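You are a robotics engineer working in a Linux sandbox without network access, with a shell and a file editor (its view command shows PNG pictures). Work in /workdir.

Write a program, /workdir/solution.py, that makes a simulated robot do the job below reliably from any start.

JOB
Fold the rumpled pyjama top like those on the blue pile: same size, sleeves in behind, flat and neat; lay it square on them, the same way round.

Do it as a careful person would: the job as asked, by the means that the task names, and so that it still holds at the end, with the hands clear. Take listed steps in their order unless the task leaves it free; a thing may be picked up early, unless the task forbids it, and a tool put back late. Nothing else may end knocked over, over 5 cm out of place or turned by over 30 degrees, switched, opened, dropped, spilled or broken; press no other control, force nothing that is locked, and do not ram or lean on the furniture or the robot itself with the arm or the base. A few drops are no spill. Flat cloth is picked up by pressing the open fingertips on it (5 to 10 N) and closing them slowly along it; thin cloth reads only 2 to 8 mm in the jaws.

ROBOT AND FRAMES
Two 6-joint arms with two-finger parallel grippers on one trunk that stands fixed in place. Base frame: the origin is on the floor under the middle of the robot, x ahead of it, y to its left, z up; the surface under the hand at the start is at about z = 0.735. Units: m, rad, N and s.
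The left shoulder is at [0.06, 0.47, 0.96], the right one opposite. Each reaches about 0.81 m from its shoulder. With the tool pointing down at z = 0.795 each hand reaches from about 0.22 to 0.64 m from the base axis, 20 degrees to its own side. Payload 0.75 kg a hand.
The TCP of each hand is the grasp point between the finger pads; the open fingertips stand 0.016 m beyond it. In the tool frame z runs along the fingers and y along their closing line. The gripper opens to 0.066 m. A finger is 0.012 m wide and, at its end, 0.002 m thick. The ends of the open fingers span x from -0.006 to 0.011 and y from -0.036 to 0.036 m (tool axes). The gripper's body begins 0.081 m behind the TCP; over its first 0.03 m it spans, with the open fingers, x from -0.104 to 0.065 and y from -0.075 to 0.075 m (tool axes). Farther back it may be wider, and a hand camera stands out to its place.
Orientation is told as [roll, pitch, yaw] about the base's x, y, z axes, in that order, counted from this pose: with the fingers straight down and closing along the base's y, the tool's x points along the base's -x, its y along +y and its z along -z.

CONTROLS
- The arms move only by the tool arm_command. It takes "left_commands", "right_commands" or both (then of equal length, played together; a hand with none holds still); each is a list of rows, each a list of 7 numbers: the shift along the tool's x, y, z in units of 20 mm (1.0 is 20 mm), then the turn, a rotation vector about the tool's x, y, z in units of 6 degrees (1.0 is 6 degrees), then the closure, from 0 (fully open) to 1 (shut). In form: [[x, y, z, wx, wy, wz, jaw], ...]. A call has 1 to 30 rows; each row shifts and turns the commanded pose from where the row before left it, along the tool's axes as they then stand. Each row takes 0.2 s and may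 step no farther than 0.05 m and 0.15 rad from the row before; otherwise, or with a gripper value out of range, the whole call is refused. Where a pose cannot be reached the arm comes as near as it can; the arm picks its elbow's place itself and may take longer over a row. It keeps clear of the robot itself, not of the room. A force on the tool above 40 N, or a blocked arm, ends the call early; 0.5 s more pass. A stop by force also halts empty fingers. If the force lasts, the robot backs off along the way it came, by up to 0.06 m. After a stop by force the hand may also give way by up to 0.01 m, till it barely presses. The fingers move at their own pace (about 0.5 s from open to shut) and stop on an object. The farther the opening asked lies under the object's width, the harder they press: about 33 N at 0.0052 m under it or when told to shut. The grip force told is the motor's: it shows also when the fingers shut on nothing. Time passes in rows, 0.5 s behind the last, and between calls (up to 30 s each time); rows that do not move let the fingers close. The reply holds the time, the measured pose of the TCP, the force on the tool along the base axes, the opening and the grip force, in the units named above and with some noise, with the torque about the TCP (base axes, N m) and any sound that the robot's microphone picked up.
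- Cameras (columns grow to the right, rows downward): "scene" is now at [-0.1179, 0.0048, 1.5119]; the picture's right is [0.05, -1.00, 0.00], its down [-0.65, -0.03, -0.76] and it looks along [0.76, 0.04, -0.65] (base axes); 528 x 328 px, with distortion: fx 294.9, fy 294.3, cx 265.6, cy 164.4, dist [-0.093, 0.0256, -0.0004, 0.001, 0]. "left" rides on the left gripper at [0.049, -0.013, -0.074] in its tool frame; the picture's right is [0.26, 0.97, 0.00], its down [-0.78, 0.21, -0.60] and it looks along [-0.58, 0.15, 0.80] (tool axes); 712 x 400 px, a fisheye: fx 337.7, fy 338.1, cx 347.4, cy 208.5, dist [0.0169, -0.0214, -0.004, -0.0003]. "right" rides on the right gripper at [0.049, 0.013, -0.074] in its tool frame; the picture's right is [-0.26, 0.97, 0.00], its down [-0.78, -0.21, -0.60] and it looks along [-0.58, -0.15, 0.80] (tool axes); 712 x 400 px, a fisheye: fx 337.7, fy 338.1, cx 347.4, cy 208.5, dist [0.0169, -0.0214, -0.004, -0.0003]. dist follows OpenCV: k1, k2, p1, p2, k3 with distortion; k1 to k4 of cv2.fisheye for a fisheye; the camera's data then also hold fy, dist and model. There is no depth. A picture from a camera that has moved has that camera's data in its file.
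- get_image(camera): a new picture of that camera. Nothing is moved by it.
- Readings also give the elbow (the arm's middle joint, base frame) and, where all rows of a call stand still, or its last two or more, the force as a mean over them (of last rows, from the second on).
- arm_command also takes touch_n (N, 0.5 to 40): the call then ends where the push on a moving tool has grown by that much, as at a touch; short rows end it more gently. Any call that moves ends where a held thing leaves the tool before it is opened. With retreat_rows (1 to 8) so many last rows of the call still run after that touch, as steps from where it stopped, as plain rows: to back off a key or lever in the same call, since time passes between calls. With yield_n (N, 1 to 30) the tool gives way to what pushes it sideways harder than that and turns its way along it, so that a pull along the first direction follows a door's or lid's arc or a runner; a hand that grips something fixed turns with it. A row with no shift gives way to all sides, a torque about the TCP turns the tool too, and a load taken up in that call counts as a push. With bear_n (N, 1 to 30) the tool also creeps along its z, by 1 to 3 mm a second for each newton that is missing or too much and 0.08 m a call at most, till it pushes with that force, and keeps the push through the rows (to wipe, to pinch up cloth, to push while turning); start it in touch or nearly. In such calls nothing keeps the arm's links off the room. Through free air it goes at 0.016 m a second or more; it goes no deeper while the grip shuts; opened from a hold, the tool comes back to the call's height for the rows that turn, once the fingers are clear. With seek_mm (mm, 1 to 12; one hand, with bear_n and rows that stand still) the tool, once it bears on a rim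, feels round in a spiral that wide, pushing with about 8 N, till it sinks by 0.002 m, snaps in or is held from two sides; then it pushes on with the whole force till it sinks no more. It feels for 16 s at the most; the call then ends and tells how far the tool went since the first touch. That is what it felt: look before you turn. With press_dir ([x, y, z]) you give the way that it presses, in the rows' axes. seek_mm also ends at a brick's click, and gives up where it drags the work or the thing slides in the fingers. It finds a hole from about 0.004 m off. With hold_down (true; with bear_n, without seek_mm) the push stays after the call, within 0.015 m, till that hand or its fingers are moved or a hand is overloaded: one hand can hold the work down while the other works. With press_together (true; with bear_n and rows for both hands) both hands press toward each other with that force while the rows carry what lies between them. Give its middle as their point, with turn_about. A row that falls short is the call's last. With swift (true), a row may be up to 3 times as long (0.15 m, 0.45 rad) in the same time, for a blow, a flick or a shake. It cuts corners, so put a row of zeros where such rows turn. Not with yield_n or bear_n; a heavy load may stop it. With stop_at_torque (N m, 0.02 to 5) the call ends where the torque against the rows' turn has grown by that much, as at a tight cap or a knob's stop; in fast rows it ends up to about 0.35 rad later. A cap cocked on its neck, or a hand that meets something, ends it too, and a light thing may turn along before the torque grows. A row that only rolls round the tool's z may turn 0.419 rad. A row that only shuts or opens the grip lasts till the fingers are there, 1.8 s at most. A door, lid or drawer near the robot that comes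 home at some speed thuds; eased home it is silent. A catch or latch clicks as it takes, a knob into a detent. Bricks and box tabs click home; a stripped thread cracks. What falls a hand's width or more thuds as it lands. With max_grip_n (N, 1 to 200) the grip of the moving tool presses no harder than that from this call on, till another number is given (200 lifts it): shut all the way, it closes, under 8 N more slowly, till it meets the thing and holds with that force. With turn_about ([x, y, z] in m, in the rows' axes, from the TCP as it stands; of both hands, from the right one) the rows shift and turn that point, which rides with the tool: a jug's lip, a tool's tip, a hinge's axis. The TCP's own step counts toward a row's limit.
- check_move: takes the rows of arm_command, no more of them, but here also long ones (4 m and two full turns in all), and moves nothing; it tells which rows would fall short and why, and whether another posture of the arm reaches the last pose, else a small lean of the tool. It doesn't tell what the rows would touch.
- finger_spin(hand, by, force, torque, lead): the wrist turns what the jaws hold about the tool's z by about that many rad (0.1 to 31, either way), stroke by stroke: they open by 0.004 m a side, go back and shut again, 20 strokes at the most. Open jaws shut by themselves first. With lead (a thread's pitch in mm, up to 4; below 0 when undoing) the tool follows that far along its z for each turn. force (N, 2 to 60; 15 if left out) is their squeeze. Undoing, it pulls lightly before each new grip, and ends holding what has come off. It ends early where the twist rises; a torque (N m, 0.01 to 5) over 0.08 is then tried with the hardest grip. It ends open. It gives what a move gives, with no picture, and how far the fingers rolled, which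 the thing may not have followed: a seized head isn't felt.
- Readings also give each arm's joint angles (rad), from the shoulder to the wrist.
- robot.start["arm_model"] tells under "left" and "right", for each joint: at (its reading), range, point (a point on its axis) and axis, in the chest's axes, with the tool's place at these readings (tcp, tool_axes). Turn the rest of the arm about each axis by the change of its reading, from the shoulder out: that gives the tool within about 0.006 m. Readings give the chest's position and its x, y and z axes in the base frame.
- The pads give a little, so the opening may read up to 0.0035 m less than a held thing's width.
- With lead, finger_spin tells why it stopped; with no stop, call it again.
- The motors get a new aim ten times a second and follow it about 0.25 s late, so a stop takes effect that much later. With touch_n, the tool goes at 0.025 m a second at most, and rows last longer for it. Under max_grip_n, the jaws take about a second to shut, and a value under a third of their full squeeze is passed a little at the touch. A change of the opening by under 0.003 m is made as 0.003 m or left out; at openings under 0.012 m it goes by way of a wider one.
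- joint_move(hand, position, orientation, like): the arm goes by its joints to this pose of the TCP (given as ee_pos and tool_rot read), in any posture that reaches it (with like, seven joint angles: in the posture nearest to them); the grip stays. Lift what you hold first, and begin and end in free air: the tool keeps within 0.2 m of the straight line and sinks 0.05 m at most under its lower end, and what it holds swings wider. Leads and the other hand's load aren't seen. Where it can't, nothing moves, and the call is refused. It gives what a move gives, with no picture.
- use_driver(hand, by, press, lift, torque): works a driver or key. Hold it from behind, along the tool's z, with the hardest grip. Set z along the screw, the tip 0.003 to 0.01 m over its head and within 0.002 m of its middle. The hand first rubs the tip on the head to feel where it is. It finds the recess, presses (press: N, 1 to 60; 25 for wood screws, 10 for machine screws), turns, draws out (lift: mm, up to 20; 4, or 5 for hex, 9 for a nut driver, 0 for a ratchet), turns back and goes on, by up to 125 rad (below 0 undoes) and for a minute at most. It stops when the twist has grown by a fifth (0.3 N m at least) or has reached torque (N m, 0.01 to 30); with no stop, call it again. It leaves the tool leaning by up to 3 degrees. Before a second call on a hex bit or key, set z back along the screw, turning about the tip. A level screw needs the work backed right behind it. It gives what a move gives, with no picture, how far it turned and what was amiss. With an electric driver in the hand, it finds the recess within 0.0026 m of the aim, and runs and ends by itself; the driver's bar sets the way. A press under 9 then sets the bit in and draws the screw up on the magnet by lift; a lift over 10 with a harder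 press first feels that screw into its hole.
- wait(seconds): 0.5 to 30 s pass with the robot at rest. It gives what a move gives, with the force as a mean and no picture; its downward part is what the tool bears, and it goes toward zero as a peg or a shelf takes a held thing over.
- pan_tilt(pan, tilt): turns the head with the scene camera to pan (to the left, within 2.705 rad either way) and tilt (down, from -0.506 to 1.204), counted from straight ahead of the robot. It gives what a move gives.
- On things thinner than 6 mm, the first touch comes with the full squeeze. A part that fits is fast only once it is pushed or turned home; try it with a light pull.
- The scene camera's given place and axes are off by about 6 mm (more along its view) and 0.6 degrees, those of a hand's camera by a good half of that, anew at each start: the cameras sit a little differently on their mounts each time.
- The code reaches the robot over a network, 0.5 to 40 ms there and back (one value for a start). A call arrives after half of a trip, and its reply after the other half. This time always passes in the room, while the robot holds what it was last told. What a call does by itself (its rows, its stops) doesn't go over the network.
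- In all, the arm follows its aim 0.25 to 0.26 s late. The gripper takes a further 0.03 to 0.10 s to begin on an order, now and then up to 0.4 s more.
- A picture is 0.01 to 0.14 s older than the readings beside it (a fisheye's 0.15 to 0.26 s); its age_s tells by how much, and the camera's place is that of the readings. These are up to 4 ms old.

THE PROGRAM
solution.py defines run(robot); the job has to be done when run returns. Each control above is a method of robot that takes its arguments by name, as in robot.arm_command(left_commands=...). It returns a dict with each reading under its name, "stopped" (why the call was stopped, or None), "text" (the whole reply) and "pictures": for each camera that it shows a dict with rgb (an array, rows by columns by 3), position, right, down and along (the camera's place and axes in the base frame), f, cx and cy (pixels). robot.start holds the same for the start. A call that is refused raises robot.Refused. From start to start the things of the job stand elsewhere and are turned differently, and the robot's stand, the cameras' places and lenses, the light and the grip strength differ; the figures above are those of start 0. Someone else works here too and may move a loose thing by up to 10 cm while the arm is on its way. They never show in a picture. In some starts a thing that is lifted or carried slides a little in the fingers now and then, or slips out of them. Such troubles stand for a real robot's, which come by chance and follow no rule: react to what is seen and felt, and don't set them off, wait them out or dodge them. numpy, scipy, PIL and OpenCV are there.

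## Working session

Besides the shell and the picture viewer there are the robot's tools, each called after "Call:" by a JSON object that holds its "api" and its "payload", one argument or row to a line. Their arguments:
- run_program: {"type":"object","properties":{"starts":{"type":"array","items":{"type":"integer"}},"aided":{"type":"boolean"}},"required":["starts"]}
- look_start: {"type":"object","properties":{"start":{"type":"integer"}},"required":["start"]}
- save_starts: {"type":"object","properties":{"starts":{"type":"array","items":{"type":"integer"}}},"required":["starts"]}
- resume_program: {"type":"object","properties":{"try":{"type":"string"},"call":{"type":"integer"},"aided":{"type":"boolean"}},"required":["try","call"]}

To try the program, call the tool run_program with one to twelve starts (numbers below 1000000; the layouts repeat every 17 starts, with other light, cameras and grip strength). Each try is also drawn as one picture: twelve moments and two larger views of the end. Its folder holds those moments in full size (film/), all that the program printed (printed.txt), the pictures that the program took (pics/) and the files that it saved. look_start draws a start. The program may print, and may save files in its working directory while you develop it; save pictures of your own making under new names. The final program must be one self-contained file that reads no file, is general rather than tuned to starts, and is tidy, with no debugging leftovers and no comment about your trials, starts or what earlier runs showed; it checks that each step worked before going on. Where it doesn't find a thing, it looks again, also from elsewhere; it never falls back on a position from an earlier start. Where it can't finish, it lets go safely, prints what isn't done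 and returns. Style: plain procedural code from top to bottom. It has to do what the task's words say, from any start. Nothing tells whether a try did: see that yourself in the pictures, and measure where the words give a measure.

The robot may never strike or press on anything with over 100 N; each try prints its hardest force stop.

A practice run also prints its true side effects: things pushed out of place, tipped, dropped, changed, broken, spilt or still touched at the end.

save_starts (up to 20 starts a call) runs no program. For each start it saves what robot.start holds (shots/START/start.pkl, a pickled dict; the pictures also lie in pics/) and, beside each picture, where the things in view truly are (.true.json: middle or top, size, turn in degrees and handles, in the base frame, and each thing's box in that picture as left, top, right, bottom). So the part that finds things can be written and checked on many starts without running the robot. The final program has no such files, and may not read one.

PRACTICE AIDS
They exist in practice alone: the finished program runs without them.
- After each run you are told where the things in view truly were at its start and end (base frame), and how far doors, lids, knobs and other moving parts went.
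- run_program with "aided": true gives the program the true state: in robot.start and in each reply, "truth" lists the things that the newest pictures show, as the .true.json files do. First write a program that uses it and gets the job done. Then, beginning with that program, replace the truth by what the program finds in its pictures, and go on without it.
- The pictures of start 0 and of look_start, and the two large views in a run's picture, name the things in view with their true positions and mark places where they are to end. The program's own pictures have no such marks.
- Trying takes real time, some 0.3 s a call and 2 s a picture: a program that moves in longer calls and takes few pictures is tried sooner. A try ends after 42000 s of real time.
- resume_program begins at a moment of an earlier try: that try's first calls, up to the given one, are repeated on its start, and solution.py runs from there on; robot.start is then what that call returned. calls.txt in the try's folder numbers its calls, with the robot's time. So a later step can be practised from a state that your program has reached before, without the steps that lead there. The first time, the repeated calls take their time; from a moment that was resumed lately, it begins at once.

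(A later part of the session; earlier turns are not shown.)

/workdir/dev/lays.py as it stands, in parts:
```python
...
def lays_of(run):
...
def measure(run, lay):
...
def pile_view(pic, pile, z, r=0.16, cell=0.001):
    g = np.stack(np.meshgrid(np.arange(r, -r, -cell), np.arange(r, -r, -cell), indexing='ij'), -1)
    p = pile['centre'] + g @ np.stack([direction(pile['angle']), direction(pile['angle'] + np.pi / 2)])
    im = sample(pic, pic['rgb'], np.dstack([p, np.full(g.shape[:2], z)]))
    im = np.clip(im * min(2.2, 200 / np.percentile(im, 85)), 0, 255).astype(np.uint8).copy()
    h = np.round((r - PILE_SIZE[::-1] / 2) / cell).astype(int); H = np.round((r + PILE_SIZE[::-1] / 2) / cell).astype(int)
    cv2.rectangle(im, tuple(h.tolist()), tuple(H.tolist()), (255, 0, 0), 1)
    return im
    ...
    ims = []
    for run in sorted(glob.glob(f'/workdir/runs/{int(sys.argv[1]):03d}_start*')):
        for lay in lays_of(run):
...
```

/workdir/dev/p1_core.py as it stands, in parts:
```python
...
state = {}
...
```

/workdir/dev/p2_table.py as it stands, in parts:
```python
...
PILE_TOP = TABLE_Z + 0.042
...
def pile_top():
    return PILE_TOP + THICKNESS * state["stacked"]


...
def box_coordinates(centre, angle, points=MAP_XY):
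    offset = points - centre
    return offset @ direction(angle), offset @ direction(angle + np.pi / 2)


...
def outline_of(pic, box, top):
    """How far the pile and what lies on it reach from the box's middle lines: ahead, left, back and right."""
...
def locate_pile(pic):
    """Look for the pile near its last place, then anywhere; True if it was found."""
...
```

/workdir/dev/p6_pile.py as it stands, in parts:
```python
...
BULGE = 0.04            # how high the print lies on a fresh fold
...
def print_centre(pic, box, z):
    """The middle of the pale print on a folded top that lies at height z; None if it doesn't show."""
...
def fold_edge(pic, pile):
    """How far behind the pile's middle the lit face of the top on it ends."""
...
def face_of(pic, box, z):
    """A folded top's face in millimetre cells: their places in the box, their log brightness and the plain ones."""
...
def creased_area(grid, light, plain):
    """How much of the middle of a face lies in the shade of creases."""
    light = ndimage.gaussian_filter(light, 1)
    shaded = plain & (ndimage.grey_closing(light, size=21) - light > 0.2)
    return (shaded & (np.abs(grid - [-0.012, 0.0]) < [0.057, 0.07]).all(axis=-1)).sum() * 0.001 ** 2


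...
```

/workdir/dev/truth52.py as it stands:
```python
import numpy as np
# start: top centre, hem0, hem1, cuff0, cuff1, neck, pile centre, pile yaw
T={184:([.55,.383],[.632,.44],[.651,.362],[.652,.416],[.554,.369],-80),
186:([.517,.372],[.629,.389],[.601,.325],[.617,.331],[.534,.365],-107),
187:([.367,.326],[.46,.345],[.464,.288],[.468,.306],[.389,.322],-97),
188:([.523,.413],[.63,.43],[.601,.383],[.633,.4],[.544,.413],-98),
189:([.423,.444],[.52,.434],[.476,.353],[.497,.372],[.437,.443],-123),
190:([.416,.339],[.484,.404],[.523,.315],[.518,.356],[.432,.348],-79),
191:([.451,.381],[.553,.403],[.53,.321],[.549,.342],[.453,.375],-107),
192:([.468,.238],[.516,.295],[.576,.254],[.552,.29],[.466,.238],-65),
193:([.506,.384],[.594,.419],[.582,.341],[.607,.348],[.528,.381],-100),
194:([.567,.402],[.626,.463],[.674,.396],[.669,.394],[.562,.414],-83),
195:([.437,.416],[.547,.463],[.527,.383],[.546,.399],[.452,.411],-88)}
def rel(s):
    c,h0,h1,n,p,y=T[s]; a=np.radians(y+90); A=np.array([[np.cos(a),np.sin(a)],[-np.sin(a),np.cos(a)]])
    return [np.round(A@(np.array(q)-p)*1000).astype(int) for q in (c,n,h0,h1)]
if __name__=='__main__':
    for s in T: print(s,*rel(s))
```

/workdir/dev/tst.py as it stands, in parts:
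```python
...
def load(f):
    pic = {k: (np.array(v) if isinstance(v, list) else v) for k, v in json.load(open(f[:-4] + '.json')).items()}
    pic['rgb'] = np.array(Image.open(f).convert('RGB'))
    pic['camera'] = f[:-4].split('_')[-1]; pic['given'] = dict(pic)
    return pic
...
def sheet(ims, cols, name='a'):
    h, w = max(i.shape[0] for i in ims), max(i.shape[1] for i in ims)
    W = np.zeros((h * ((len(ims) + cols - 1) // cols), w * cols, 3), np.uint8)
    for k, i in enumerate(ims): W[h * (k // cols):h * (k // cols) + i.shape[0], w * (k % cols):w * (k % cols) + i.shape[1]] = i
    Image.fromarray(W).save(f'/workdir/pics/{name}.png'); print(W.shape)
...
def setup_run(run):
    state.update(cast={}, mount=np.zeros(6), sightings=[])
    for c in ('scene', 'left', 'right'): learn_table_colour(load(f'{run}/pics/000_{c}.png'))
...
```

```bash
cd /workdir/dev; for r in 046_start85 046_start87 048_start120 050_start164; do echo == $r; grep -A30 "< lift_packet" ../runs/$r/log.txt | sed -E 's/\[\[[-0-9., ]+\], \[[-0-9., ]+\], \[[-0-9., ]+\], \[[-0-9., ]+\]\]//' | cut -c1-200; done; cat > v1.py <<'E'
from lays import *
ims=[]
for r in ('046_start85','046_start87','048_start120','050_start164'):
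    run='/workdir/runs/'+r
    for lay in lays_of(run)[:1]:
        m=measure(run,lay)
        fs=([lay['bare']]+lay['between'][2:9]+[lay['check']]*4)[:8]
        for f in fs:
            im=cv2.resize(pile_view(load(f),m['pile'],PILE_TOP,r=0.18),(240,240))
            im=im.copy(); cv2.putText(im,run[-3:]+' '+os.path.basename(f)[:3],(3,14),0,0.5,(255,0,0)); ims.append(im)
sheet(ims,8)
E
python3 v1.py
```

```text
== 046_start85
 189.3  1769 < lift_packet ({pic:<pic>, mask:<(380, 581)>, print:<(380, 581)>, hidden:<(380, 581)>, z:0.743}, {centre:[ 0.436 -0.152], angle:3.122, size:[0.233 0.178], fill:0.97 -> {left:{spot:[ 0.397
 192.4  1828   #126 13  l[0.252 0.162 0.996] e[ 3. -2. -8.] F[  8. -11.   1.] w8.2 q4=0.1 r[0.263 0.01  1.002] e[ 5.  3. -1.] F[ -6. -15.  -6.] w7.1 q4=0.1
 193.4  1847   #127 1  l[0.25  0.164 1.004] e[0. 0. 0.] F[ 0. -1. -9.] w8.2 q4=0.1 r[0.258 0.005 1.004] e[-0. -2.  1.] F[ 8. 17.  3.] w7.1 q4=0.1
 193.4  1848   #128 pic ['149_scene']  [0.233, 0.091, 0.985] 0.08 pile (0.396, 0.096, 0.766, 5.0) (0.408, 0.104, 0.745, 3.0)
 196.9  1927   #129 14  l[0.414 0.175 0.815] e[-4. -0. -1.] F[-12.   7.   4.] w8.2 q4=0.2 r[0.423 0.018 0.818] e[-4.  0.  2.] F[-14. -17.   2.] w7.1 q4=0.1
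 197.6  1947   #130 1  l[0.42  0.175 0.816] e[ 2. -1. -1.] F[-12.   7.   2.] w8.2 q4=0.2 r[0.427 0.02  0.817] e[0. 1. 1.] F[-15. -18.   1.] w7.1 q4=0.1
 197.6  1947   #131 pic ['152_scene']  [0.404, 0.102, 0.81] 0.21 pile (0.397, 0.096, 0.766, 5.0) (0.409, 0.104, 0.745, 2.0)
 197.6  1947 over 0.0011515718029093218 
 200.0  1998   #132 8  l[0.495 0.18  0.828] e[ 2. -0. -1.] F[-15.   9.   1.] w49.6 q4=0.2 r[0.502 0.021 0.83 ] e[ 1. -2. -1.] F[10. 11.  1.] w50.0 q4=0.2
 201.1  2014   #133 3  l[0.497 0.181 0.91 ] e[4. 1. 1.] F[-2.  1. -7.] w49.6 q4=0.1 r[0.504 0.023 0.914] e[ 3. -1.  3.] F[11. 10. -3.] w50.0 q4=0.2
 201.1  2014 < lay_on_pile ({centre:[ 0.436 -0.152], angle:3.122, size:[0.233 0.178], fill:0.970}, {left:{spot:[ 0.397 -0.086], yaw:1.551, lean:[ 0.196 -0.204], out:[-1.    0.02 -> True
 201.1  2014   #134 pic ['155_scene']  [0.461, 0.103, 0.806] 0.25 pile (0.397, 0.096, 0.766, 5.0) (0.409, 0.104, 0.745, 2.0)
 201.1  2014 TRUE wiped centre [-33, -1, 13] top 52 corners  neck [64, 1, 29] hem [63, 34, 15] [50, -15, 7] 0.25
 205.0  2017   #135 16  r[ 0.241 -0.502  1.031] e[ 1. -2.  1.] F[ 3.  1. -7.] w64.9 q4=0.0
 208.7  2028   #136 16  l[0.381 0.099 0.823] e[ 2.  3. -2.] F[ 3. -2.  5.] w49.6 q4=-0.1
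 210.8  2063   #137 8  l[0.495 0.1   0.814] e[-1. -4. -1.] F[-17.  15.   0.] w49.6 q4=-0.1
 212.0  2077   #138 2  l[0.497 0.101 0.862] e[ 1. -3.  3.] F[ 8. -8. -4.] w49.6 q4=-0.1
 212.0  2078   #139 pic ['161_scene']  [0.479, 0.103, 0.784] 0.25 pile (0.397, 0.096, 0.766, 5.0) (0.409, 0.104, 0.745, 2.0)
 212.0  2078 TRUE stroked centre [-32, -1, 13] top 45 corners  neck [82, 0, 7] hem [64, 34, 15] [50, -14, 8] 0.25
 212.0  2079   #140 pic ['162_scene']  [0.479, 0.103, 0.784] 0.25 pile (0.397, 0.096, 0.766, 5.0) (0.409, 0.104, 0.745, 2.0)
 212.0  2079 pull 0.023437327420385366
 213.6  2084   #141 5  l[0.43  0.114 0.814] e[-1. -0.  1.] F[ 3. -2.  4.] w49.6 q4=0.0
 216.3  2142   #142 11  l[0.453 0.113 0.801] e[ -8.  -4. -12.] F[-18.  12.   7.] w49.6 q4=0.0
 217.4  2161   #143 2  l[0.461 0.112 0.848] e[-0. -4.  2.] F[-2.  1. -7.] w49.6 q4=0.0
 217.4  2162   #144 pic ['166_scene']  [0.496, 0.102, 0.778] 0.26 pile (0.41, 0.097, 0.766, 4.0) (0.422, 0.104, 0.745, 2.0)
 217.4  2162 TRUE stroked centre [-30, -1, 13] top 42 corners  neck [86, -1, 1] hem [66, 30, 10] [50, -15, 8] 0.26
 217.4  2163   #145 pic ['167_scene']  [0.496, 0.102, 0.778] 0.26 pile (0.41, 0.097, 0.766, 4.0) (0.422, 0.104, 0.745, 2.0)
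 217.4  2163 pull 0.006080322350754272
 218.5  2166   #146 2  l[0.461 0.112 0.896] e[ 0. -4.  1.] F[-0. -0. -7.] w49.6 q4=0.0
 221.3  2168   #147 11  l[0.242 0.497 1.032] e[ 2. -3.  2.] F[9. 0. 5.] w65.6 q4=-0.0 r[ 0.24  -0.501  1.029] e[ 0. -1. -1.] F[-6. -1. -3.] w64.9 q4=0.0
 221.3  2168   #148 pic ['170_scene']  [0.496, 0.102, 0.778] 0.26 pile
== 046_start87
 203.1  1906 < lift_packet ({pic:<pic>, mask:<(380, 581)>, print:<(380, 581)>, hidden:<(380, 581)>, z:0.743}, {centre:[ 0.443 -0.146], angle:3.122, size:[0.229 0.179], fill:0.98 -> {left:{spot:[ 0.392
 206.2  1969   #126 13  l[0.25  0.162 0.995] e[ 3. -2. -7.] F[  6. -11.  -0.] w8.1 q4=0.1 r[0.272 0.02  1.   ] e[ 5.  5. -2.] F[ -7. -15.  -6.] w8.1 q4=0.1
 207.0  1985   #127 1  l[0.249 0.163 1.004] e[ 2. -1.  2.] F[ 2. -3. -7.] w8.1 q4=0.1 r[0.266 0.015 1.001] e[-1. -1. -1.] F[ 9. 21.  3.] w8.1 q4=0.1
 207.0  1986   #128 pic ['149_scene']  [0.248, 0.071, 0.993] 0.08 pile (0.397, 0.101, 0.766, 7.0) (0.408, 0.11, 0.745, 4.0)
 210.6  2080   #129 14  l[0.412 0.176 0.816] e[-3. -5. -0.] F[-9.  5.  4.] w8.1 q4=0.2 r[0.427 0.03  0.815] e[-7. -1. -0.] F[-3. -1.  6.] w8.5 q4=0.2
 211.4  2103   #130 1  l[0.412 0.182 0.812] e[-3.  1. -4.] F[ 9. -9. -1.] w8.1 q4=0.2 r[0.435 0.033 0.818] e[1. 2. 2.] F[-18. -17.   2.] w8.5 q4=0.2
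 211.4  2104   #131 pic ['152_scene']  [0.41, 0.087, 0.806] 0.22 pile (0.401, 0.103, 0.766, 9.0) (0.412, 0.115, 0.745, 7.0)
 211.4  2104 over 0.0033077209780347045 
 213.9  2155   #132 8  l[0.489 0.192 0.824] e[-1.  3. -4.] F[-14.   7.   1.] w49.6 q4=0.2 r[0.513 0.039 0.829] e[ 5.  0. -2.] F[-11. -11.   4.] w50.3 q4=0.3
 215.2  2167   #133 3  l[0.49  0.192 0.91 ] e[1. 3. 1.] F[-0. -1. -7.] w49.6 q4=0.2 r[0.514 0.038 0.91 ] e[ 6. -0. -1.] F[ 0.  0. -6.] w50.3 q4=0.3
 215.2  2167 < lay_on_pile ({centre:[ 0.443 -0.146], angle:3.122, size:[0.229 0.179], fill:0.981}, {left:{spot:[ 0.392 -0.081], yaw:1.491, lean:[ 0.185 -0.195], out:[-0.997  0.0 -> True
 215.2  2168   #134 pic ['155_scene']  [0.477, 0.092, 0.789] 0.27 pile (0.401, 0.103, 0.766, 9.0) (0.412, 0.115, 0.745, 7.0)
 215.2  2168 TRUE wiped centre [-32, -2, 12] top 42 corners  neck [73, -23, 12] hem [44, 29, 5] [56, -21, 9] 0.27
 219.1  2171   #135 16  r[ 0.245 -0.497  1.033] e[5. 3. 3.] F[ 4.  1. -6.] w65.5 q4=-0.0
 222.8  2178   #136 16  l[0.385 0.106 0.818] e[ 0.  5. -7.] F[ 2. -1.  4.] w49.6 q4=-0.1
 223.6  2190   #137 1  l[0.388 0.1   0.826] e[ 3. -2.  0.] F[-3.  4. -3.] w49.6 q4=-0.1
 225.8  2192   #138 8  l[0.501 0.113 0.817] e[ 0. -1.  3.] F[-14.  11.   2.] w49.6 q4=-0.1
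 226.8  2193   #139 2  l[0.505 0.11  0.868] e[ 3. -3.  9.] F[-1.  0. -7.] w49.6 q4=-0.1
 226.8  2194   #140 pic ['162_scene']  [0.477, 0.092, 0.789] 0.27 pile (0.401, 0.103, 0.766, 9.0) (0.412, 0.115, 0.745, 7.0)
 226.8  2194 TRUE stroked centre [-32, -2, 12] top 42 corners  neck [73, -23, 12] hem [44, 29, 5] [56, -21, 9] 0.27
 226.8  2194   #141 pic ['163_scene']  [0.477, 0.092, 0.789] 0.27 pile (0.401, 0.103, 0.766, 9.0) (0.412, 0.115, 0.745, 7.0)
 226.8  2194 pull 0.030445125355958138
 228.4  2197   #142 5  l[0.434 0.103 0.816] e[2. 3. 3.] F[ 3. -2.  4.] w49.6 q4=0.0
 231.2  2240   #143 11  l[0.463 0.1   0.8  ] e[ -5.  -4. -13.] F[-16.  10.   7.] w49.6 q4=0.0
 232.2  2258   #144 2  l[0.468 0.101 0.844] e[ 0. -3. -1.] F[-0. -0. -6.] w49.6 q4=0.0
 232.2  2259   #145 pic ['167_scene']  [0.499, 0.093, 0.783] 0.27 pile (0.418, 0.101, 0.766, 11.0) (0.428, 0.114, 0.745, 9.0)
 232.2  2259 TRUE stroked centre [-30, -2, 11] top 33 corners  neck [78, -23, 6] hem [46, 31, 5] [57, -20, 9] 0.27
 232.2  2259   #146 pic ['168_scene']  [0.499, 0.093, 0.783] 0.27 pile (0.418, 0.101, 0.766, 11.0) (0.428, 0.114, 0.745, 9.0)
 232.2  2259 pull 0.009531265606949241
 233.4  2263   #147 3  l[0.455 0.099 0.811] e[ 2.  1. -2.] F[ 3. -2.  4.] w49.6 q4=0.0
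 236.2  2308   #148 11  l[0.465 0.096 0.801] e[ -4.  -4. -12.] F[-16.  12.   7.] w49.6 q4=0.0
== 048_start120
 210.0  2166 < lift_packet ({pic:<pic>, mask:<(380, 581)>, print:<(380, 581)>, hidden:<(380, 581)>, z:0.743}, {centre:[ 0.432 -0.139], angle:-3.162, size:[0.234 0.185], fill:0.9 -> {left:{spot:[ 0.383
 212.9  2213   #131 12  l[0.255 0.162 1.013] e[ 1. -3.  6.] F[  7. -12.   2.] w4.7 q4=0.1 r[0.263 0.019 0.989] e[2. 1. 8.] F[ -6. -16.  -5.] w5.3 q4=0.1
 213.7  2230   #132 1  l[0.253 0.165 1.007] e[-1. -0. -0.] F[  7. -12.   4.] w4.7 q4=0.1 r[0.259 0.016 0.981] e[-2. -2. -0.] F[ 8. 19.  3.] w5.3 q4=0.1
 213.7  2231   #133 pic ['155_scene']  [0.25, 0.075, 0.981] 0.1 pile (0.393, 0.091, 0.766, 5.0) (0.405, 0.099, 0.745, 2.0)
 217.2  2319   #134 14  l[0.427 0.173 0.818] e[ 0. -7.  1.] F[-10.   6.   2.] w5.0 q4=0.2 r[0.412 0.035 0.817] e[-1.  5.  3.] F[-17. -19.   1.] w5.3 q4=0.1
 218.0  2345   #135 1  l[0.426 0.179 0.817] e[-0. -1.  1.] F[ 12. -10.  -4.] w5.0 q4=0.2 r[0.411 0.032 0.815] e[-2.  1.  2.] F[16. 24. -2.] w5.3 q4=0.1
 218.0  2346   #136 pic ['158_scene']  [0.41, 0.091, 0.806] 0.23 pile (0.395, 0.091, 0.766, 4.0) (0.407, 0.098, 0.745, 2.0)
 218.0  2346 over 0.024804378950045957 
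 221.5  2440   #137 14  l[0.247 0.146 1.01 ] e[-1.  4.  3.] F[-0. -2. -8.] w4.7 q4=0.1 r[ 0.27  -0.004  0.981] e[-1. -1.  0.] F[ 0.  6. -4.] w5.3 q4=0.1
 222.3  2455   #138 1  l[0.251 0.143 1.004] e[ 2.  1. -3.] F[-6.  7. -3.] w4.7 q4=0.1 r[ 0.272 -0.002  0.978] e[ 0.  0. -3.] F[ -6. -10.  -1.] w5.3 q4=0.1
 222.3  2456   #139 pic ['161_scene']  [0.256, 0.055, 0.979] 0.11 pile (0.395, 0.091, 0.766, 4.0) (0.407, 0.098, 0.745, 2.0)
 225.8  2533   #140 14  l[0.419 0.173 0.814] e[ 1. -5. -2.] F[-11.   6.   3.] w5.0 q4=0.2 r[0.419 0.029 0.813] e[-0.  0.  0.] F[-14. -16.   4.] w5.3 q4=0.2
 226.6  2553   #141 1  l[0.417 0.178 0.817] e[-1. -0.  1.] F[ 10. -10.  -4.] w5.0 q4=0.2 r[0.42  0.03  0.814] e[1. 1. 1.] F[-16. -16.   4.] w5.3 q4=0.2
 226.6  2554   #142 pic ['164_scene']  [0.412, 0.088, 0.806] 0.22 pile (0.405, 0.093, 0.766, 5.0) (0.416, 0.102, 0.745, 3.0)
 226.6  2554 over 0.013418845334369786 
 230.1  2619   #143 14  l[0.247 0.133 1.008] e[-0.  4.  0.] F[-1. -1. -9.] w4.7 q4=0.1 r[ 0.279 -0.015  0.979] e[ 1. -2. -2.] F[ 0.  2. -7.] w5.3 q4=0.1
 230.1  2619   #144 pic ['166_scene']  [0.259, 0.043, 0.98] 0.11 pile (0.405, 0.093, 0.766, 5.0) (0.416, 0.102, 0.745, 3.0)
 233.8  2681   #145 14  l[0.416 0.172 0.814] e[ 3. -5. -2.] F[-8.  5.  4.] w5.0 q4=0.2 r[0.424 0.03  0.814] e[0. 2. 1.] F[-16. -17.   3.] w5.3 q4=0.2
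 234.6  2694   #146 1  l[0.412 0.176 0.819] e[-1. -0.  2.] F[ 11. -10.  -5.] w4.7 q4=0.2 r[0.424 0.028 0.815] e[0. 0. 2.] F[15. 18. -3.] w5.3 q4=0.2
 234.6  2695   #147 pic ['169_scene']  [0.412, 0.086, 0.807] 0.22 pile (0.406, 0.094, 0.766, 5.0) (0.417, 0.102, 0.745, 3.0)
 234.6  2695 over 0.006605493588681852 
 237.1  2734   #148 8  l[0.487 0.207 0.827] e[-0.  1. -1.] F[-12.   6.   0.] w50.5 q4=0.2 r[0.504 0.025 0.827] e[ 0. -1. -1.] F[0. 1. 2.] w50.3 q4=0.3
 238.2  2737   #149 3  l[0.486 0.211 0.91 ] e[-1.  5.  2.] F[-2. -0. -8.] w50.5 q4=0.2 r[0.506 0.025 0.915] e[ 2. -1.  7.] F[19. 19. -0.] w50.3 q4=0.3
 238.2  2737 < lay_on_pile ({centre:[ 0.432 -0.139], angle:-3.162, size:[0.234 0.185], fill:0.972}, {left:{spot:[ 0.383 -0.07 ], yaw:1.551, lean:[ 0.196 -0.184], out:[-1.    0.0 -> True
 238.2  2737   #150 pic ['172_scene']  [0.467, 0.088, 0.779] 0.26 pile (0.406, 0.094, 0.766, 5.0) (0.417, 0.102, 0.745, 3.0)
 238.2  2737 TRUE wiped centre [-57, -1, 7] top 35 corners  neck [60, -11, 2] hem [28, 36, 7] [31, -45, 6] 0.26
 241.8  2739   #151 15  r[ 0.237 -0.503  1.021] e[-3. -3. -9.] F[ 4. -1. -6.] w66.0 q4=0.0
 245.9  2744   #152 18  l[0.41  0.111 0.823] e[ 1.  4. -0.] F[ 3. -1.  4.] w63.5 q4=-0.1
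 246.7  2747   #153 1  l[0.412 0.106 0.825] e[ 2. -1.  2.] F[-10.  11.   1.] w63.5 q4=-0.1
 248.7  2761   #154 7  l[0.512 0.123 0.815] e[-1. -3.  4.] F[-16.  12.   1.] w63.5 q4=-0.1
 249.8  2762   #155 3  l[0.513 0.126 0.888] e[-1.  0.  7.] F[-3.  1. -7.] w63.5 q4=-0.1
== 050_start164
 195.5  2181 < lift_packet ({pic:<pic>, mask:<(380, 581)>, print:<(380, 581)>, hidden:<(380, 581)>, z:0.743}, {centre:[ 0.427 -0.135], angle:-3.114, size:[0.236 0.169], fill:0.9 -> {left:{spot:[ 0.374
 198.5  2240   #126 12  l[0.25  0.139 0.979] e[  1.  -4. -10.] F[  6. -12.  -1.] w8.0 q4=0.1 r[0.275 0.009 0.988] e[ 1.  4. -0.] F[ -8. -15.  -7.] w9.9 q4=0.1
 199.2  2256   #127 1  l[0.249 0.141 0.99 ] e[ 0. -2.  1.] F[-0. -5. -8.] w8.0 q4=0.1 r[0.271 0.004 0.991] e[-3. -1.  2.] F[ 9. 20.  2.] w9.6 q4=0.1
 199.2  2257   #128 pic ['149_scene']  [0.237, 0.063, 0.977] 0.09 pile (0.395, 0.091, 0.766, 6.0) (0.407, 0.1, 0.745, 4.0)
 202.6  2332   #129 13  l[0.385 0.159 0.814] e[-4. -0. -2.] F[-7.  5.  4.] w8.0 q4=0.2 r[0.418 0.026 0.816] e[-9.  5.  0.] F[-16. -15.   3.] w9.9 q4=0.2
 203.4  2354   #130 1  l[0.39  0.158 0.816] e[ 2. -1. -0.] F[-9.  4.  2.] w8.0 q4=0.2 r[0.426 0.024 0.816] e[-1.  2.  0.] F[-18. -17.   1.] w9.9 q4=0.2
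 203.4  2355   #131 pic ['152_scene']  [0.382, 0.08, 0.806] 0.19 pile (0.397, 0.09, 0.766, 7.0) (0.408, 0.1, 0.745, 4.0)
 203.4  2355 over [ 0.    -0.019] -0.01 
 206.6  2431   #132 12  l[0.256 0.16  0.993] e[ 5. -0.  4.] F[ 2. -3. -8.] w8.0 q4=0.1 r[0.278 0.02  0.992] e[ 1. -1.  4.] F[-2.  1. -8.] w9.6 q4=0.1
 207.3  2445   #133 1  l[0.251 0.162 0.987] e[ 0.  2. -2.] F[  8. -14.   2.] w8.0 q4=0.1 r[0.277 0.019 0.989] e[ 1. -1.  0.] F[ 7. 17.  3.] w9.6 q4=0.1
 207.3  2446   #134 pic ['155_scene']  [0.243, 0.082, 0.972] 0.1 pile (0.397, 0.09, 0.766, 7.0) (0.408, 0.1, 0.745, 4.0)
 210.6  2520   #135 13  l[0.402 0.162 0.812] e[-4.  0. -4.] F[-8.  5.  4.] w8.0 q4=0.2 r[0.427 0.024 0.814] e[-3.  2. -3.] F[-18. -16.   3.] w9.9 q4=0.1
 211.4  2543   #136 1  l[0.406 0.159 0.816] e[ 1. -2. -1.] F[-10.   5.   2.] w8.0 q4=0.2 r[0.431 0.022 0.815] e[ 1.  1. -1.] F[-19. -17.   3.] w9.9 q4=0.1
 211.4  2544   #137 pic ['158_scene']  [0.393, 0.082, 0.809] 0.19 pile (0.399, 0.09, 0.766, 8.0) (0.411, 0.1, 0.745, 5.0)
 211.4  2544 over [ 0.    -0.011] 0.002 
 214.5  2625   #138 12  l[0.255 0.167 0.991] e[ 2. -1.  2.] F[ 1. -4. -8.] w7.7 q4=0.1 r[0.276 0.028 0.991] e[ 5. -2.  2.] F[-2.  1. -7.] w9.6 q4=0.1
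 215.3  2640   #139 1  l[0.253 0.17  0.988] e[-0.  1. -1.] F[  9. -12.   1.] w7.7 q4=0.1 r[0.272 0.027 0.988] e[ 2. -2. -1.] F[ 9. 21.  3.] w9.6 q4=0.1
 215.3  2641   #140 pic ['161_scene']  [0.241, 0.091, 0.973] 0.09 pile (0.399, 0.09, 0.766, 8.0) (0.411, 0.1, 0.745, 5.0)
 218.6  2719   #141 13  l[0.404 0.16  0.812] e[-3. -1. -4.] F[-9.  5.  4.] w8.0 q4=0.2 r[0.421 0.024 0.814] e[-3.  2. -2.] F[-18. -18.   3.] w9.9 q4=0.1
 219.3  2742   #142 1  l[0.409 0.161 0.815] e[ 2.  0. -1.] F[-5.  1. -3.] w8.0 q4=0.2 r[0.425 0.024 0.815] e[-0.  1. -1.] F[-10. -10.   2.] w9.9 q4=0.1
 219.3  2742   #143 pic ['164_scene']  [0.391, 0.086, 0.805] 0.2 pile (0.402, 0.09, 0.766, 8.0) (0.413, 0.101, 0.745, 6.0)
 219.3  2743 over [ 0.    -0.007] -0.004 
 222.2  2804   #144 9  l[0.507 0.17  0.826] e[ 5.  4. -3.] F[-4.  2.  3.] w49.6 q4=0.2 r[ 0.521 -0.01   0.829] e[ 6. -5. -1.] F[-20. -18.   1.] w50.2 q4=0.1
 223.3  2809   #145 3  l[0.509 0.17  0.91 ] e[6. 4. 2.] F[-0.  0. -7.] w49.6 q4=0.2 r[ 0.521 -0.012  0.91 ] e[ 5. -6.  1.] F[20. 18.  1.] w50.2 q4=0.1
 223.3  2809 < lay_on_pile ({centre:[ 0.427 -0.135], angle:-3.114, size:[0.236 0.169], fill:0.962}, {left:{spot:[ 0.374 -0.094], yaw:1.598, lean:[ 0.205 -0.174], out:[-1.    -0. -> True
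 223.3  2810   #146 pic ['167_scene']  [0.461, 0.061, 0.806] 0.24 pile (0.402, 0.09, 0.766, 8.0) (0.413, 0.101, 0.745, 6.0)
 223.3  2810 TRUE wiped centre [-31, -10, 15] top 56 corners  neck [54, -37, 29] hem [38, 51, 6] [52, -37, 10] 0.24
 227.1  2813   #147 16  r[ 0.24  -0.501  1.037] e[ 0. -1.  7.] F[8. 1. 4.] w65.9 q4=-0.0
 230.8  2821   #148 16  l[0.402 0.118 0.823] e[ 3.  7. -1.] F[ 3. -2.  5.] w65.0 q4=-0.1
 231.6  2833   #149 1  l[0.402 0.109 0.823] e[ 3. -2.  0.] F[-9. 10.  2.] w65.0 q4=-0.1
 233.7  2867   #150 8  l[0.517 0.129 0.812] e[ 0. -5.  1.] F[-15.  12.   1.] w65.0 q4=-0.1
(960, 1920, 3)
```

View /workdir/pics/a.png

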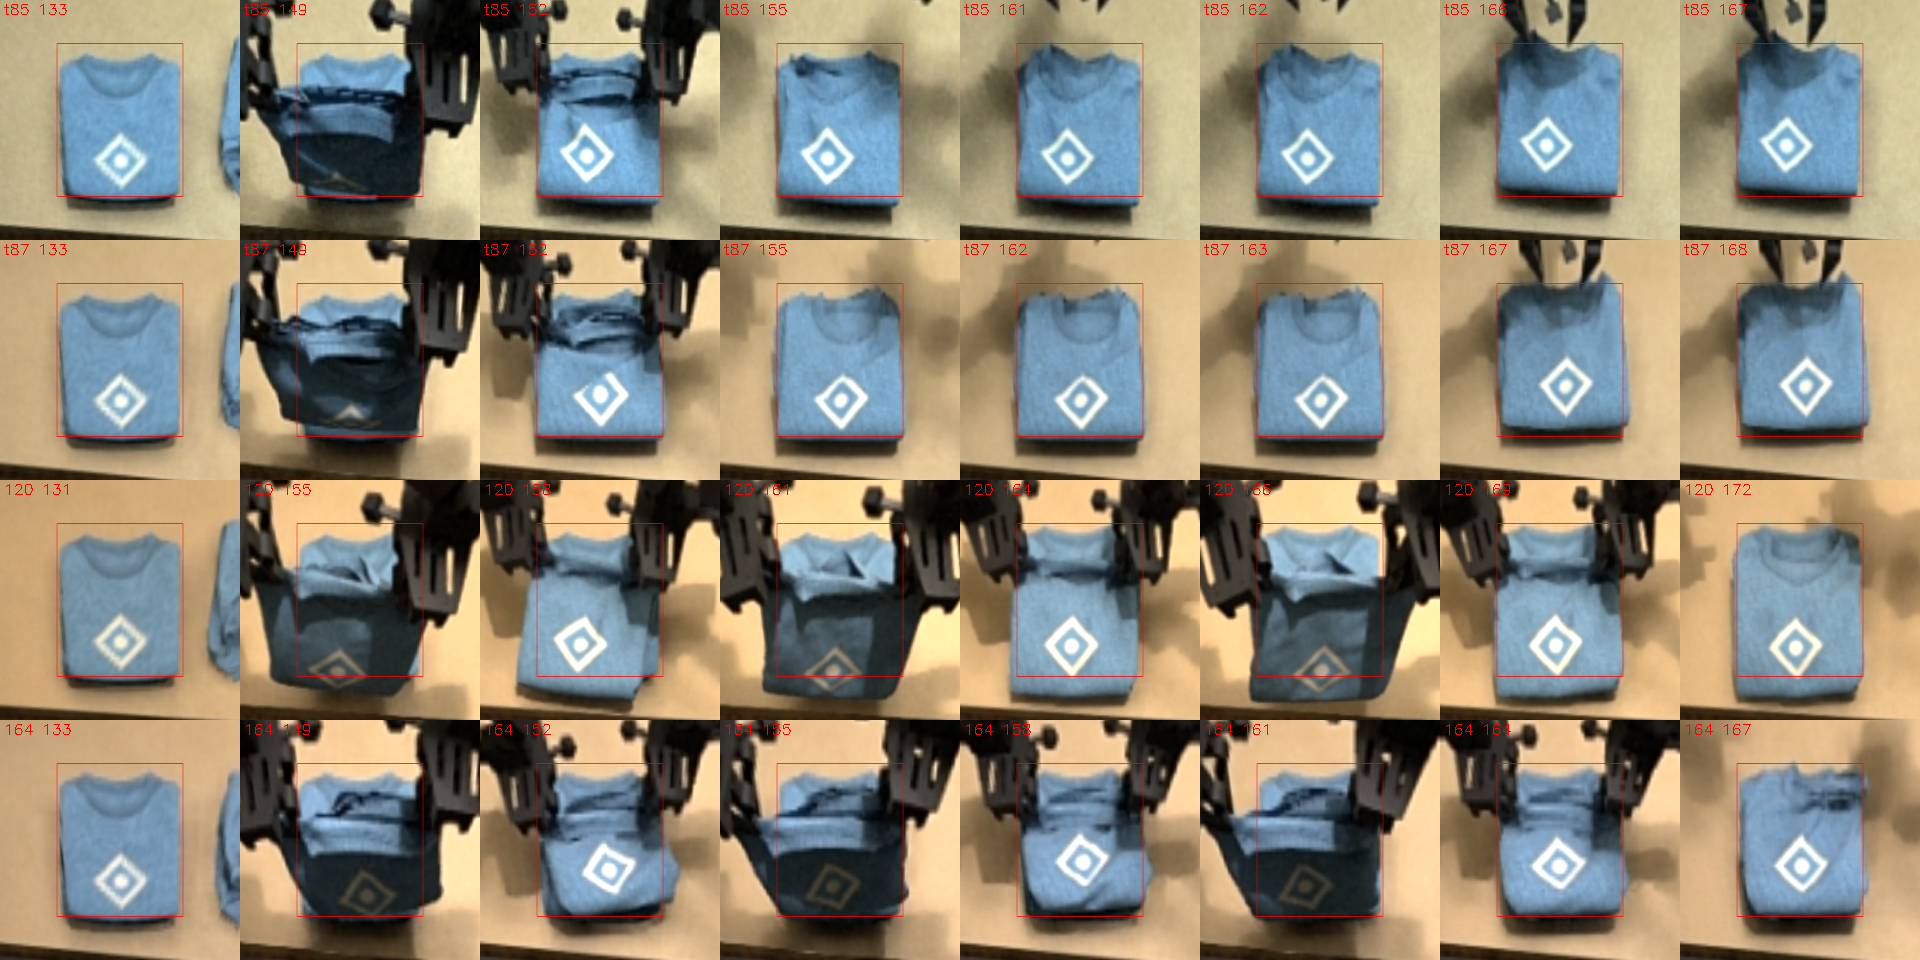

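```bash
cd /workdir/dev; cat > v1.py <<'E'
from lays import *
import truth52,truth53
R=[]
for run in sorted(glob.glob('/workdir/runs/05[23]_start*')):
    s=int(run[-3:]); t=truth52 if s in truth52.T else truth53 if s in truth53.T else None
    ls=lays_of(run)
    if not ls or s==211: continue
    lay=ls[-1]; m=measure(run,lay); pile=m['pile']; state['stacked']=False
    pr=print_centre(m['a'], pile, PILE_TOP); H=[]
    for f in lay['between'][1:]:
        pic=load(f); spot=print_centre(pic,pile,PILE_TOP+BULGE)
        if spot is not None: H.append((round(box_coordinates(pr,pile['angle'],spot)[0]*1000), round(fold_edge(pic,pile)*1000)))
    print(s,'truth',t and (t.rel(s)[0].tolist(),t.rel(s)[1].tolist()),'| print',m['print'].round(),'fold',round(fold_edge(m['pic'],pile)*1000),'collar',m['collar'].round(),'front',m['over'][0].mean().round(),'barefold',round(fold_edge(m['a'],pile)*1000),'held',H)
E
python3 v1.py
```

```text
184 truth ([-2, 14], [105, 29]) | print [ 1. 15.] fold 98 collar [-1.  9.] front 8.0 barefold 126 held [(4, 96)]
185 truth None | print [0. 8.] fold 101 collar [-4.  6.] front 7.0 barefold 128 held [(5, 100)]
186 truth ([-18, 2], [89, -8]) | print [-2. -5.] fold 104 collar [3. 2.] front 13.0 barefold 125 held [(1, 103)]
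187 truth ([-22, 1], [80, -6]) | print [-1. -1.] fold 101 collar [-3.  1.] front 1.0 barefold 127 held [(4, 100)]
188 truth ([-21, -3], [90, 0]) | print [-6. 21.] fold 106 collar [-3.  7.] front 6.0 barefold 125 held [(-2, 105), (-4, 106)]
189 truth ([-12, -7], [89, -27]) | print [-6. -6.] fold 101 collar [ -4. -17.] front 10.0 barefold 126 held [(-7, 101), (0, 98)]
190 truth ([-17, -6], [86, -9]) | print [-3.  7.] fold 110 collar [ 3. -6.] front 9.0 barefold 127 held [(-1, 109), (-1, 110)]
191 truth ([-4, 5], [101, -3]) | print [4. 8.] fold 103 collar [11. 11.] front 19.0 barefold 128 held [(3, 99)]
192 truth ([2, -1], [100, 11]) | print [ 2. 13.] fold 85 collar [ 6. 12.] front 14.0 barefold 123 held [(1, 84)]
193 truth ([-22, -1], [84, -19]) | print [-16. -16.] fold 113 collar [-17. -18.] front -1.0 barefold 127 held [(-12, 111)]
194 truth ([4, -13], [104, -33]) | print [ 7. -8.] fold 95 collar [  3. -20.] front 10.0 barefold 124 held [(9, 82), (5, 95)]
195 truth ([-15, 6], [94, -15]) | print [-7.  6.] fold 112 collar [ -2. -18.] front 9.0 barefold 128 held [(-5, 111)]
196 truth ([-2, 28], [106, 25]) | print [-5. -1.] fold 108 collar [1. 9.] front 9.0 barefold 127 held [(-13, 118), (-2, 108)]
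197 truth ([-27, -4], [74, -25]) | print [-14.  -4.] fold 113 collar [-18. -17.] front -10.0 barefold 127 held [(-17, 123), (8, 95), (-3, 108)]
198 truth ([-6, 14], [98, 17]) | print [ -3. -12.] fold 93 collar [-3. -1.] front 12.0 barefold 128 held [(-5, 92)]
199 truth ([-20, -1], [83, -15]) | print [-1. -4.] fold 112 collar [ 8. -8.] front 2.0 barefold 125 held [(11, 102), (2, 111)]
200 truth None | print [-5. -5.] fold 106 collar [-10.  16.] front 4.0 barefold 125 held [(-2, 106)]
201 truth ([-9, 3], [95, 5]) | print [-2.  7.] fold 109 collar [5. 7.] front 11.0 barefold 127 held [(-18, 125), (1, 107)]
202 truth None | print [-4.  1.] fold 108 collar [-4. -1.] front -4.0 barefold 129 held [(-2, 109)]
203 truth ([-15, -1], [89, -8]) | print [-5. -3.] fold 102 collar [ 2. -4.] front 1.0 barefold 126 held [(0, 103)]
204 truth ([-40, -1], [65, -23]) | print [-11.  11.] fold 115 collar [ -5. -10.] front 8.0 barefold 127 held [(-2, 105), (-12, 115), (-6, 115)]
205 truth ([-22, -1], [90, -23]) | print [-12.  14.] fold 116 collar [-6. -6.] front -1.0 barefold 128 held [(-9, 114)]
208 truth ([-1, 6], [99, 8]) | print [-8.  1.] fold 101 collar [ 3. 12.] front 17.0 barefold 127 held [(-6, 100)]
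```

```bash
cd /workdir/dev; cat > v1.py <<'E'
from lays import *
import truth52,truth53
for run in sorted(glob.glob('/workdir/runs/05[123]_start*')):
    s=int(run[-3:]); t=truth52 if s in truth52.T else truth53 if s in truth53.T else None
    ls=lays_of(run)
    if not ls: continue
    lay=ls[-1]; m=measure(run,lay)
    fs=sorted(glob.glob(run+'/pics/*_scene.png'))
    pic=load(fs[-1]); state['pile']=None; ok=locate_pile(pic); pile=state['pile']
    if not ok: print(s,'no'); continue
    o=outline_of(pic,pile,pile_top())*1000-m['bare']
    spot=print_centre(pic,pile,PILE_TOP+BULGE)
    face=face_of(pic,pile,PILE_TOP+BULGE/2)
    w0=m['over'][1]+m['over'][3,::-1]
    print(s,t and (t.rel(s)[0].tolist()),pile['centre'].round(2),'wider',np.median(o[1]+o[3,::-1]).round(),'was',np.median(w0).round(),'longer',np.median(o[0]+o[2,::-1]).round(),'print',spot is not None and (np.array(box_coordinates(pile['centre'],pile['angle'],spot))*1000).round(),'was',m['print'] is not None and m['print'].round(),'crease',round(creased_area(*face)*1e6))
E
python3 v1.py; cat > v2.py <<'E'
from lays import *
for s in (196,204):
    run=f'/workdir/runs/053_start{s}'
    setup_run(run); state.update(stacked=False,pile=None)
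    fs=sorted(glob.glob(run+'/pics/*_scene.png'))
    locate_pile(load(fs[1])); print(state['pile'], state.get('edge'))
E
python3 v2.py; cat tst.py; cat fake.py | head -50
```

```text
172 None [0.46 0.45] wider -3.0 was 10.0 longer -16.0 print [-35.  72.] was [-7. -0.] crease 0
173 None [0.44 0.36] wider 1.0 was -0.0 longer -5.0 print [-69.  -1.] was [-8.  1.] crease 0
174 None [0.47 0.39] wider 25.0 was 18.0 longer 2.0 print [-69. -10.] was [-8. 16.] crease 0
175 None [0.47 0.25] wider 12.0 was 5.0 longer 19.0 print [-73.  12.] was [-1. 12.] crease 0
176 None [0.52 0.39] wider -1.0 was 5.0 longer 4.0 print [-67. -17.] was [ -1. -11.] crease 0
177 None [0.56 0.44] wider 4.0 was 6.0 longer 14.0 print [-70.  16.] was [ 7. 27.] crease 0
178 None [0.46 0.42] wider 8.0 was 6.0 longer 12.0 print [-67. -19.] was [ 3. -3.] crease 0
179 None [0.52 0.43] wider 12.0 was 4.0 longer 8.0 print [-66. -24.] was [-8. 20.] crease 97
180 None [0.49 0.34] wider 12.0 was 9.0 longer -1.0 print [-76.   8.] was [-7.  1.] crease 0
181 None [0.45 0.35] wider 2.0 was -1.0 longer -12.0 print [-74.  -9.] was [-15.   0.] crease 0
182 None [0.48 0.34] wider 7.0 was -2.0 longer 8.0 print [-54. -14.] was [4. 4.] crease 0
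183 None [0.58 0.34] wider 6.0 was 2.0 longer 14.0 print [-78.   5.] was [-6.  1.] crease 0
184 [-2, 14] [0.57 0.4 ] wider 22.0 was 8.0 longer 12.0 print [-61.  15.] was [ 1. 15.] crease 0
185 None [0.59 0.29] wider 5.0 was -1.0 longer -11.0 print [-76. -12.] was [0. 8.] crease 0
186 [-18, 2] [0.53 0.37] wider 8.0 was 8.0 longer -3.0 print [-75. -25.] was [-2. -5.] crease 0
187 [-22, 1] [0.38 0.34] wider 4.0 was 1.0 longer -9.0 print [-67.  -6.] was [-1. -1.] crease 0
188 [-21, -3] [0.52 0.41] wider 7.0 was 9.0 longer -13.0 print [-73.  -0.] was [-6. 21.] crease 0
189 [-12, -7] [0.43 0.45] wider 8.0 was 15.0 longer 3.0 print [-63. -26.] was [-6. -6.] crease 0
190 [-17, -6] [0.45 0.35] wider 10.0 was 12.0 longer 7.0 print [-74.   0.] was [-3.  7.] crease 0
191 [-4, 5] [0.47 0.39] wider 18.0 was 5.0 longer 12.0 print [-64. -18.] was [4. 8.] crease 0
192 [2, -1] [0.46 0.23] wider 11.0 was 11.0 longer 16.0 print [-69.  15.] was [ 2. 13.] crease 0
193 [-22, -1] [0.54 0.39] wider 7.0 was 8.0 longer -6.0 print [-76. -24.] was [-16. -16.] crease 0
194 [4, -13] [0.55 0.39] wider 2.0 was 12.0 longer 12.0 print [-66.  -8.] was [ 7. -8.] crease 0
195 [-15, 6] [0.46 0.43] wider 8.0 was 10.0 longer 4.0 print [-75. -13.] was [-7.  6.] crease 0
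196 [-2, 28] [0.5  0.39] wider 27.0 was 7.0 longer 6.0 print [-26. -70.] was [-5. -1.] crease 5
197 [-27, -4] [0.47 0.34] wider 15.0 was 11.0 longer -19.0 print [-75.   3.] was [-14.  -4.] crease 0
198 [-6, 14] [0.44 0.33] wider 26.0 was 6.0 longer 9.0 print [-64.  -2.] was [ -3. -12.] crease 0
199 [-20, -1] [0.48 0.34] wider 1.0 was 0.0 longer -4.0 print [-61. -20.] was [-1. -4.] crease 0
200 None [0.57 0.28] wider 5.0 was 7.0 longer 2.0 print [-68.   4.] was [-5. -5.] crease 0
201 [-9, 3] [0.56 0.41] wider 6.0 was 7.0 longer 8.0 print [-74.  -4.] was [-2.  7.] crease 0
202 None [0.59 0.29] wider 5.0 was 5.0 longer -11.0 print [-64. -16.] was [-4.  1.] crease 0
203 [-15, -1] [0.55 0.37] wider 9.0 was 1.0 longer 2.0 print [-67. -21.] was [-5. -3.] crease 0
204 [-40, -1] [0.39 0.32] wider 10.0 was 12.0 longer 4.0 print [-79.  -7.] was [-11.  11.] crease 0
205 [-22, -1] [0.55 0.42] wider 9.0 was 9.0 longer -4.0 print [-76. -15.] was [-12.  14.] crease 0
208 [-1, 6] [0.45 0.39] wider 13.0 was 6.0 longer 11.0 print [-74. -19.] was [-8.  1.] crease 0
211 [-21, 2] [0.54 0.42] wider -13.0 was 8.0 longer -15.0 print [-88. -20.] was [-6.  7.] crease 0
{'score': np.float32(1.2026043), 'centre': array([0.521, 0.419]), 'angle': np.float64(-0.25660618416422), 'size': array([0.206, 0.166])} None
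{'score': np.float32(1.130156), 'centre': array([0.394, 0.315]), 'angle': np.float64(-0.05769898724049729), 'size': array([0.209, 0.167])} None
import sys, json, glob, pickle, numpy as np, cv2
from PIL import Image
np.set_printoptions(precision=3, suppress=True, linewidth=200)
for _f in sorted(glob.glob('/workdir/dev/p[0-9]_*.py')): exec(compile(open(_f).read(), _f, 'exec'))
def load(f):
    pic = {k: (np.array(v) if isinstance(v, list) else v) for k, v in json.load(open(f[:-4] + '.json')).items()}
    pic['rgb'] = np.array(Image.open(f).convert('RGB'))
    pic['camera'] = f[:-4].split('_')[-1]; pic['given'] = dict(pic)
    return pic
def setup(start):
    st = pickle.load(open(f'/workdir/shots/{start}/start.pkl', 'rb'))
    state.update(cast={}, mount=np.zeros(6), sightings=[])
    P = {}
    for c, p in st['pictures'].items():
        P[c] = dict(p, camera=c); learn_table_colour(P[c])
    return P
def sheet(ims, cols, name='a'):
    h, w = max(i.shape[0] for i in ims), max(i.shape[1] for i in ims)
    W = np.zeros((h * ((len(ims) + cols - 1) // cols), w * cols, 3), np.uint8)
    for k, i in enumerate(ims): W[h * (k // cols):h * (k // cols) + i.shape[0], w * (k % cols):w * (k % cols) + i.shape[1]] = i
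    Image.fromarray(W).save(f'/workdir/pics/{name}.png'); print(W.shape)
def outline(img, m, col=(255, 0, 0)):
    img = np.ascontiguousarray(img).astype(np.uint8)
    cv2.drawContours(img, cv2.findContours(m.astype(np.uint8), cv2.RETR_LIST, cv2.CHAIN_APPROX_NONE)[0], -1, col, 1)
    return img
import re, os
def pics_of(run):
    """[(name, truth 5x3 or None)] from a run's log"""
    out = []
    for l in open(run + '/log.txt'):
        m = re.search(r"pic \['(\w+)'\](.*)", l)
        if m:
            nums = [float(x) for x in re.findall(r'-?\d+\.?\d*', m.group(2))]
            out.append((m.group(1), np.array(nums[:15]).reshape(5, 3) if len(nums) >= 15 else None))
    return out
def setup_run(run):
    state.update(cast={}, mount=np.zeros(6), sightings=[])
    for c in ('scene', 'left', 'right'): learn_table_colour(load(f'{run}/pics/000_{c}.png'))
COL = [(255,0,0),(255,128,0),(0,255,0),(255,255,0),(255,0,255)]
def marked(pic, T, gain=1.0):
    im = np.clip(pic['rgb'] * gain, 0, 255).astype(np.uint8).copy()
    if T is not None:
        for k, q in enumerate(project(pic, T)): cv2.circle(im, tuple(int(v) for v in q), 2 if pic['camera'] == 'scene' else 5, COL[k], -1)
    return im
def top_view(pic, T=None, z=0.74, x=(0.2, 0.8), y=(-0.4, 0.3), cell=0.00125):
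    g = np.stack(np.meshgrid(np.arange(x[1], x[0], -cell), np.arange(y[1], y[0], -cell), [z], indexing='ij'), -1)[:, :, 0]
    im = sample(pic, pic['rgb'], g); im = np.clip(im * min(2.2, 200 / np.percentile(im, 85)), 0, 255).astype(np.uint8)
    if T is not None:
        for k, q in enumerate(T): cv2.circle(im, (int((y[1] - q[1]) / cell), int((x[1] - q[0]) / cell)), 3, COL[k], -1)
    return im
def map_image(pic, z=0.738, points=None):
    im = sample(pic, pic['rgb'], map_points(z) if points is None else points)
    return np.clip(im * min(2.5, 200 / np.percentile(im, 88)), 0, 255).astype(np.uint8)
def cellxy(p): return np.round((np.asarray(p)[..., ::-1] - MAP_XY[0, 0, ::-1]) / CELL).astype(np.int32)
def draw_fit(im, fit, folded=(), col=(255, 0, 0)):
    cv2.polylines(im, [cellxy(on_top(fit, [(s * a, b) for s in (1, -1) for (a, b), _ in half_shape(s, folded)[::s]]))], True, col, 1)
def upright(im, text=''):
    im = np.ascontiguousarray(im[::-1, ::-1][50:, 130:520])
    for k, t in enumerate(text.split('\n')): cv2.putText(im, t, (3, 13 + 14 * k), 0, 0.42, (0, 0, 0))
    return im
def shows(fit): return f"{fit['score']:.2f} s{fit['scale'].round(2)}\n" + '\n'.join(' '.join(f"{n[:3]}{fit['shows'].get((n, s), 0):.1f}" for n in ('neck', 'shoulder', 'sleeve', 'side', 'hem')) for s in (1, -1))

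def run_view(run, name, z=0.738):
    state.update(pickle.load(open(run + '/state.pkl', 'rb')))
    pic = remounted(load(f'{run}/pics/{name}.png'), state['mount'])
    mask, blue = cloth_map(pic, z); hidden = pile_shadow(pic, state['pile'], z, 0.012)
    mask = largest(ndimage.binary_opening(mask & ~hidden, np.ones((3, 3))))
    return dict(pic=pic, mask=mask, print=print_map(mask, blue), hidden=hidden, z=z)
"""Kinematic stand-in for the robot: checks rows, reach and timing offline."""
import pickle, numpy as np
from scipy.spatial.transform import Rotation
DOWN = np.diag([-1.0, 1.0, -1.0])
class Fake:
    class Refused(Exception): pass
    def __init__(s, start=0):
        s.start = pickle.load(open(f'/workdir/shots/{start}/start.pkl', 'rb'))
        s.r = dict(s.start); s.t = 0
        s.P = {h: (np.array(s.start[h + '_ee_pos']), Rotation.from_euler('xyz', s.start[h + '_tool_rot']).as_matrix() @ DOWN) for h in ('left', 'right')}
        s.trace = []
    def arm_command(s, **k):
        for h in s.P:
            rows = k.get(h + '_commands')
            if not rows: continue
            assert len(rows) <= 30
            p, R = s.P[h]
            for r in rows:
                d, w = np.array(r[:3]) * 0.02, np.array(r[3:6]) * np.radians(6)
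                f = 3 if k.get('swift') else 1
                assert np.linalg.norm(d) <= 0.05 * f and np.linalg.norm(w) <= 0.15 * f and 0 <= r[6] <= 1, (d, w, r)
                p = p + R @ d; R = R @ Rotation.from_rotvec(w).as_matrix()
                sh = np.array([0.06, 0.47 if h == 'left' else -0.47, 0.96])
                assert np.linalg.norm(p - 0.2 * R[:, 2] - sh) < 0.604
                w = p - 0.2 * R[:, 2] - sh; d = np.linalg.norm(w); el = np.arcsin(w[2] / d); al = np.arccos(d / 0.606)
                u = w[:2] / np.linalg.norm(w[:2])
                elbow = sh + 0.306 * np.append(u * np.cos(el + al), np.sin(el + al))
                fore = (w + sh - elbow) / np.linalg.norm(w + sh - elbow)
                n = np.array([-u[1], u[0], 0]); dn = np.cross(n, fore); t = R[:, 2]
                q4 = np.arctan2(t @ np.cross(fore, dn), t @ dn); n2 = Rotation.from_rotvec(q4 * fore).apply(n)
                q6 = np.arctan2(np.cross(n2, R[:, 1]) @ t, n2 @ R[:, 1])
                box = np.array([[x, y, z] for x in (-0.115, 0.065) for y in (-0.075, 0.075) for z in (-0.081, -0.13)]) @ R.T + p
                s.trace.append(dict(h=h, t=round(s.t, 1), p=p, elbow=abs(elbow[1]), q5=np.arccos(fore @ t), q4=abs(q4), q6=abs(q6), low=box[:, 2].min() - 0.735, wall=box[:, 1].max(), d=d, q2=el + al))
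            s.P[h] = p, R; n = len(rows)
            s.r[h + '_ee_pos'] = list(p); s.r[h + '_tool_rot'] = list(Rotation.from_matrix(R @ DOWN).as_euler('xyz'))
            s.r[h + '_width'] = max(0.003, 0.066 * (1 - rows[-1][6]))
        s.t += 0.2 * n + 0.5
        s.r.update(t=s.t, stopped=None, text='')
        return dict(s.r)
    def pan_tilt(s, **k): s.t += 1; return dict(s.r)
    def get_image(s, camera): return dict(s.r, pictures=s.start['pictures'])
    def report(s, label=''):
        out = []
        for k, f in (('elbow', max), ('q5', min), ('q4', max), ('q6', max), ('low', min), ('wall', max), ('q2', max)):
            if s.trace:
                r = f(s.trace, key=lambda r: r[k]); out.append(f"{k}={r[k]:.3f}{r['h'][0]}@{r['t']}")
        print(label.ljust(26), 't', round(s.t, 1), *out); s.trace = []
```

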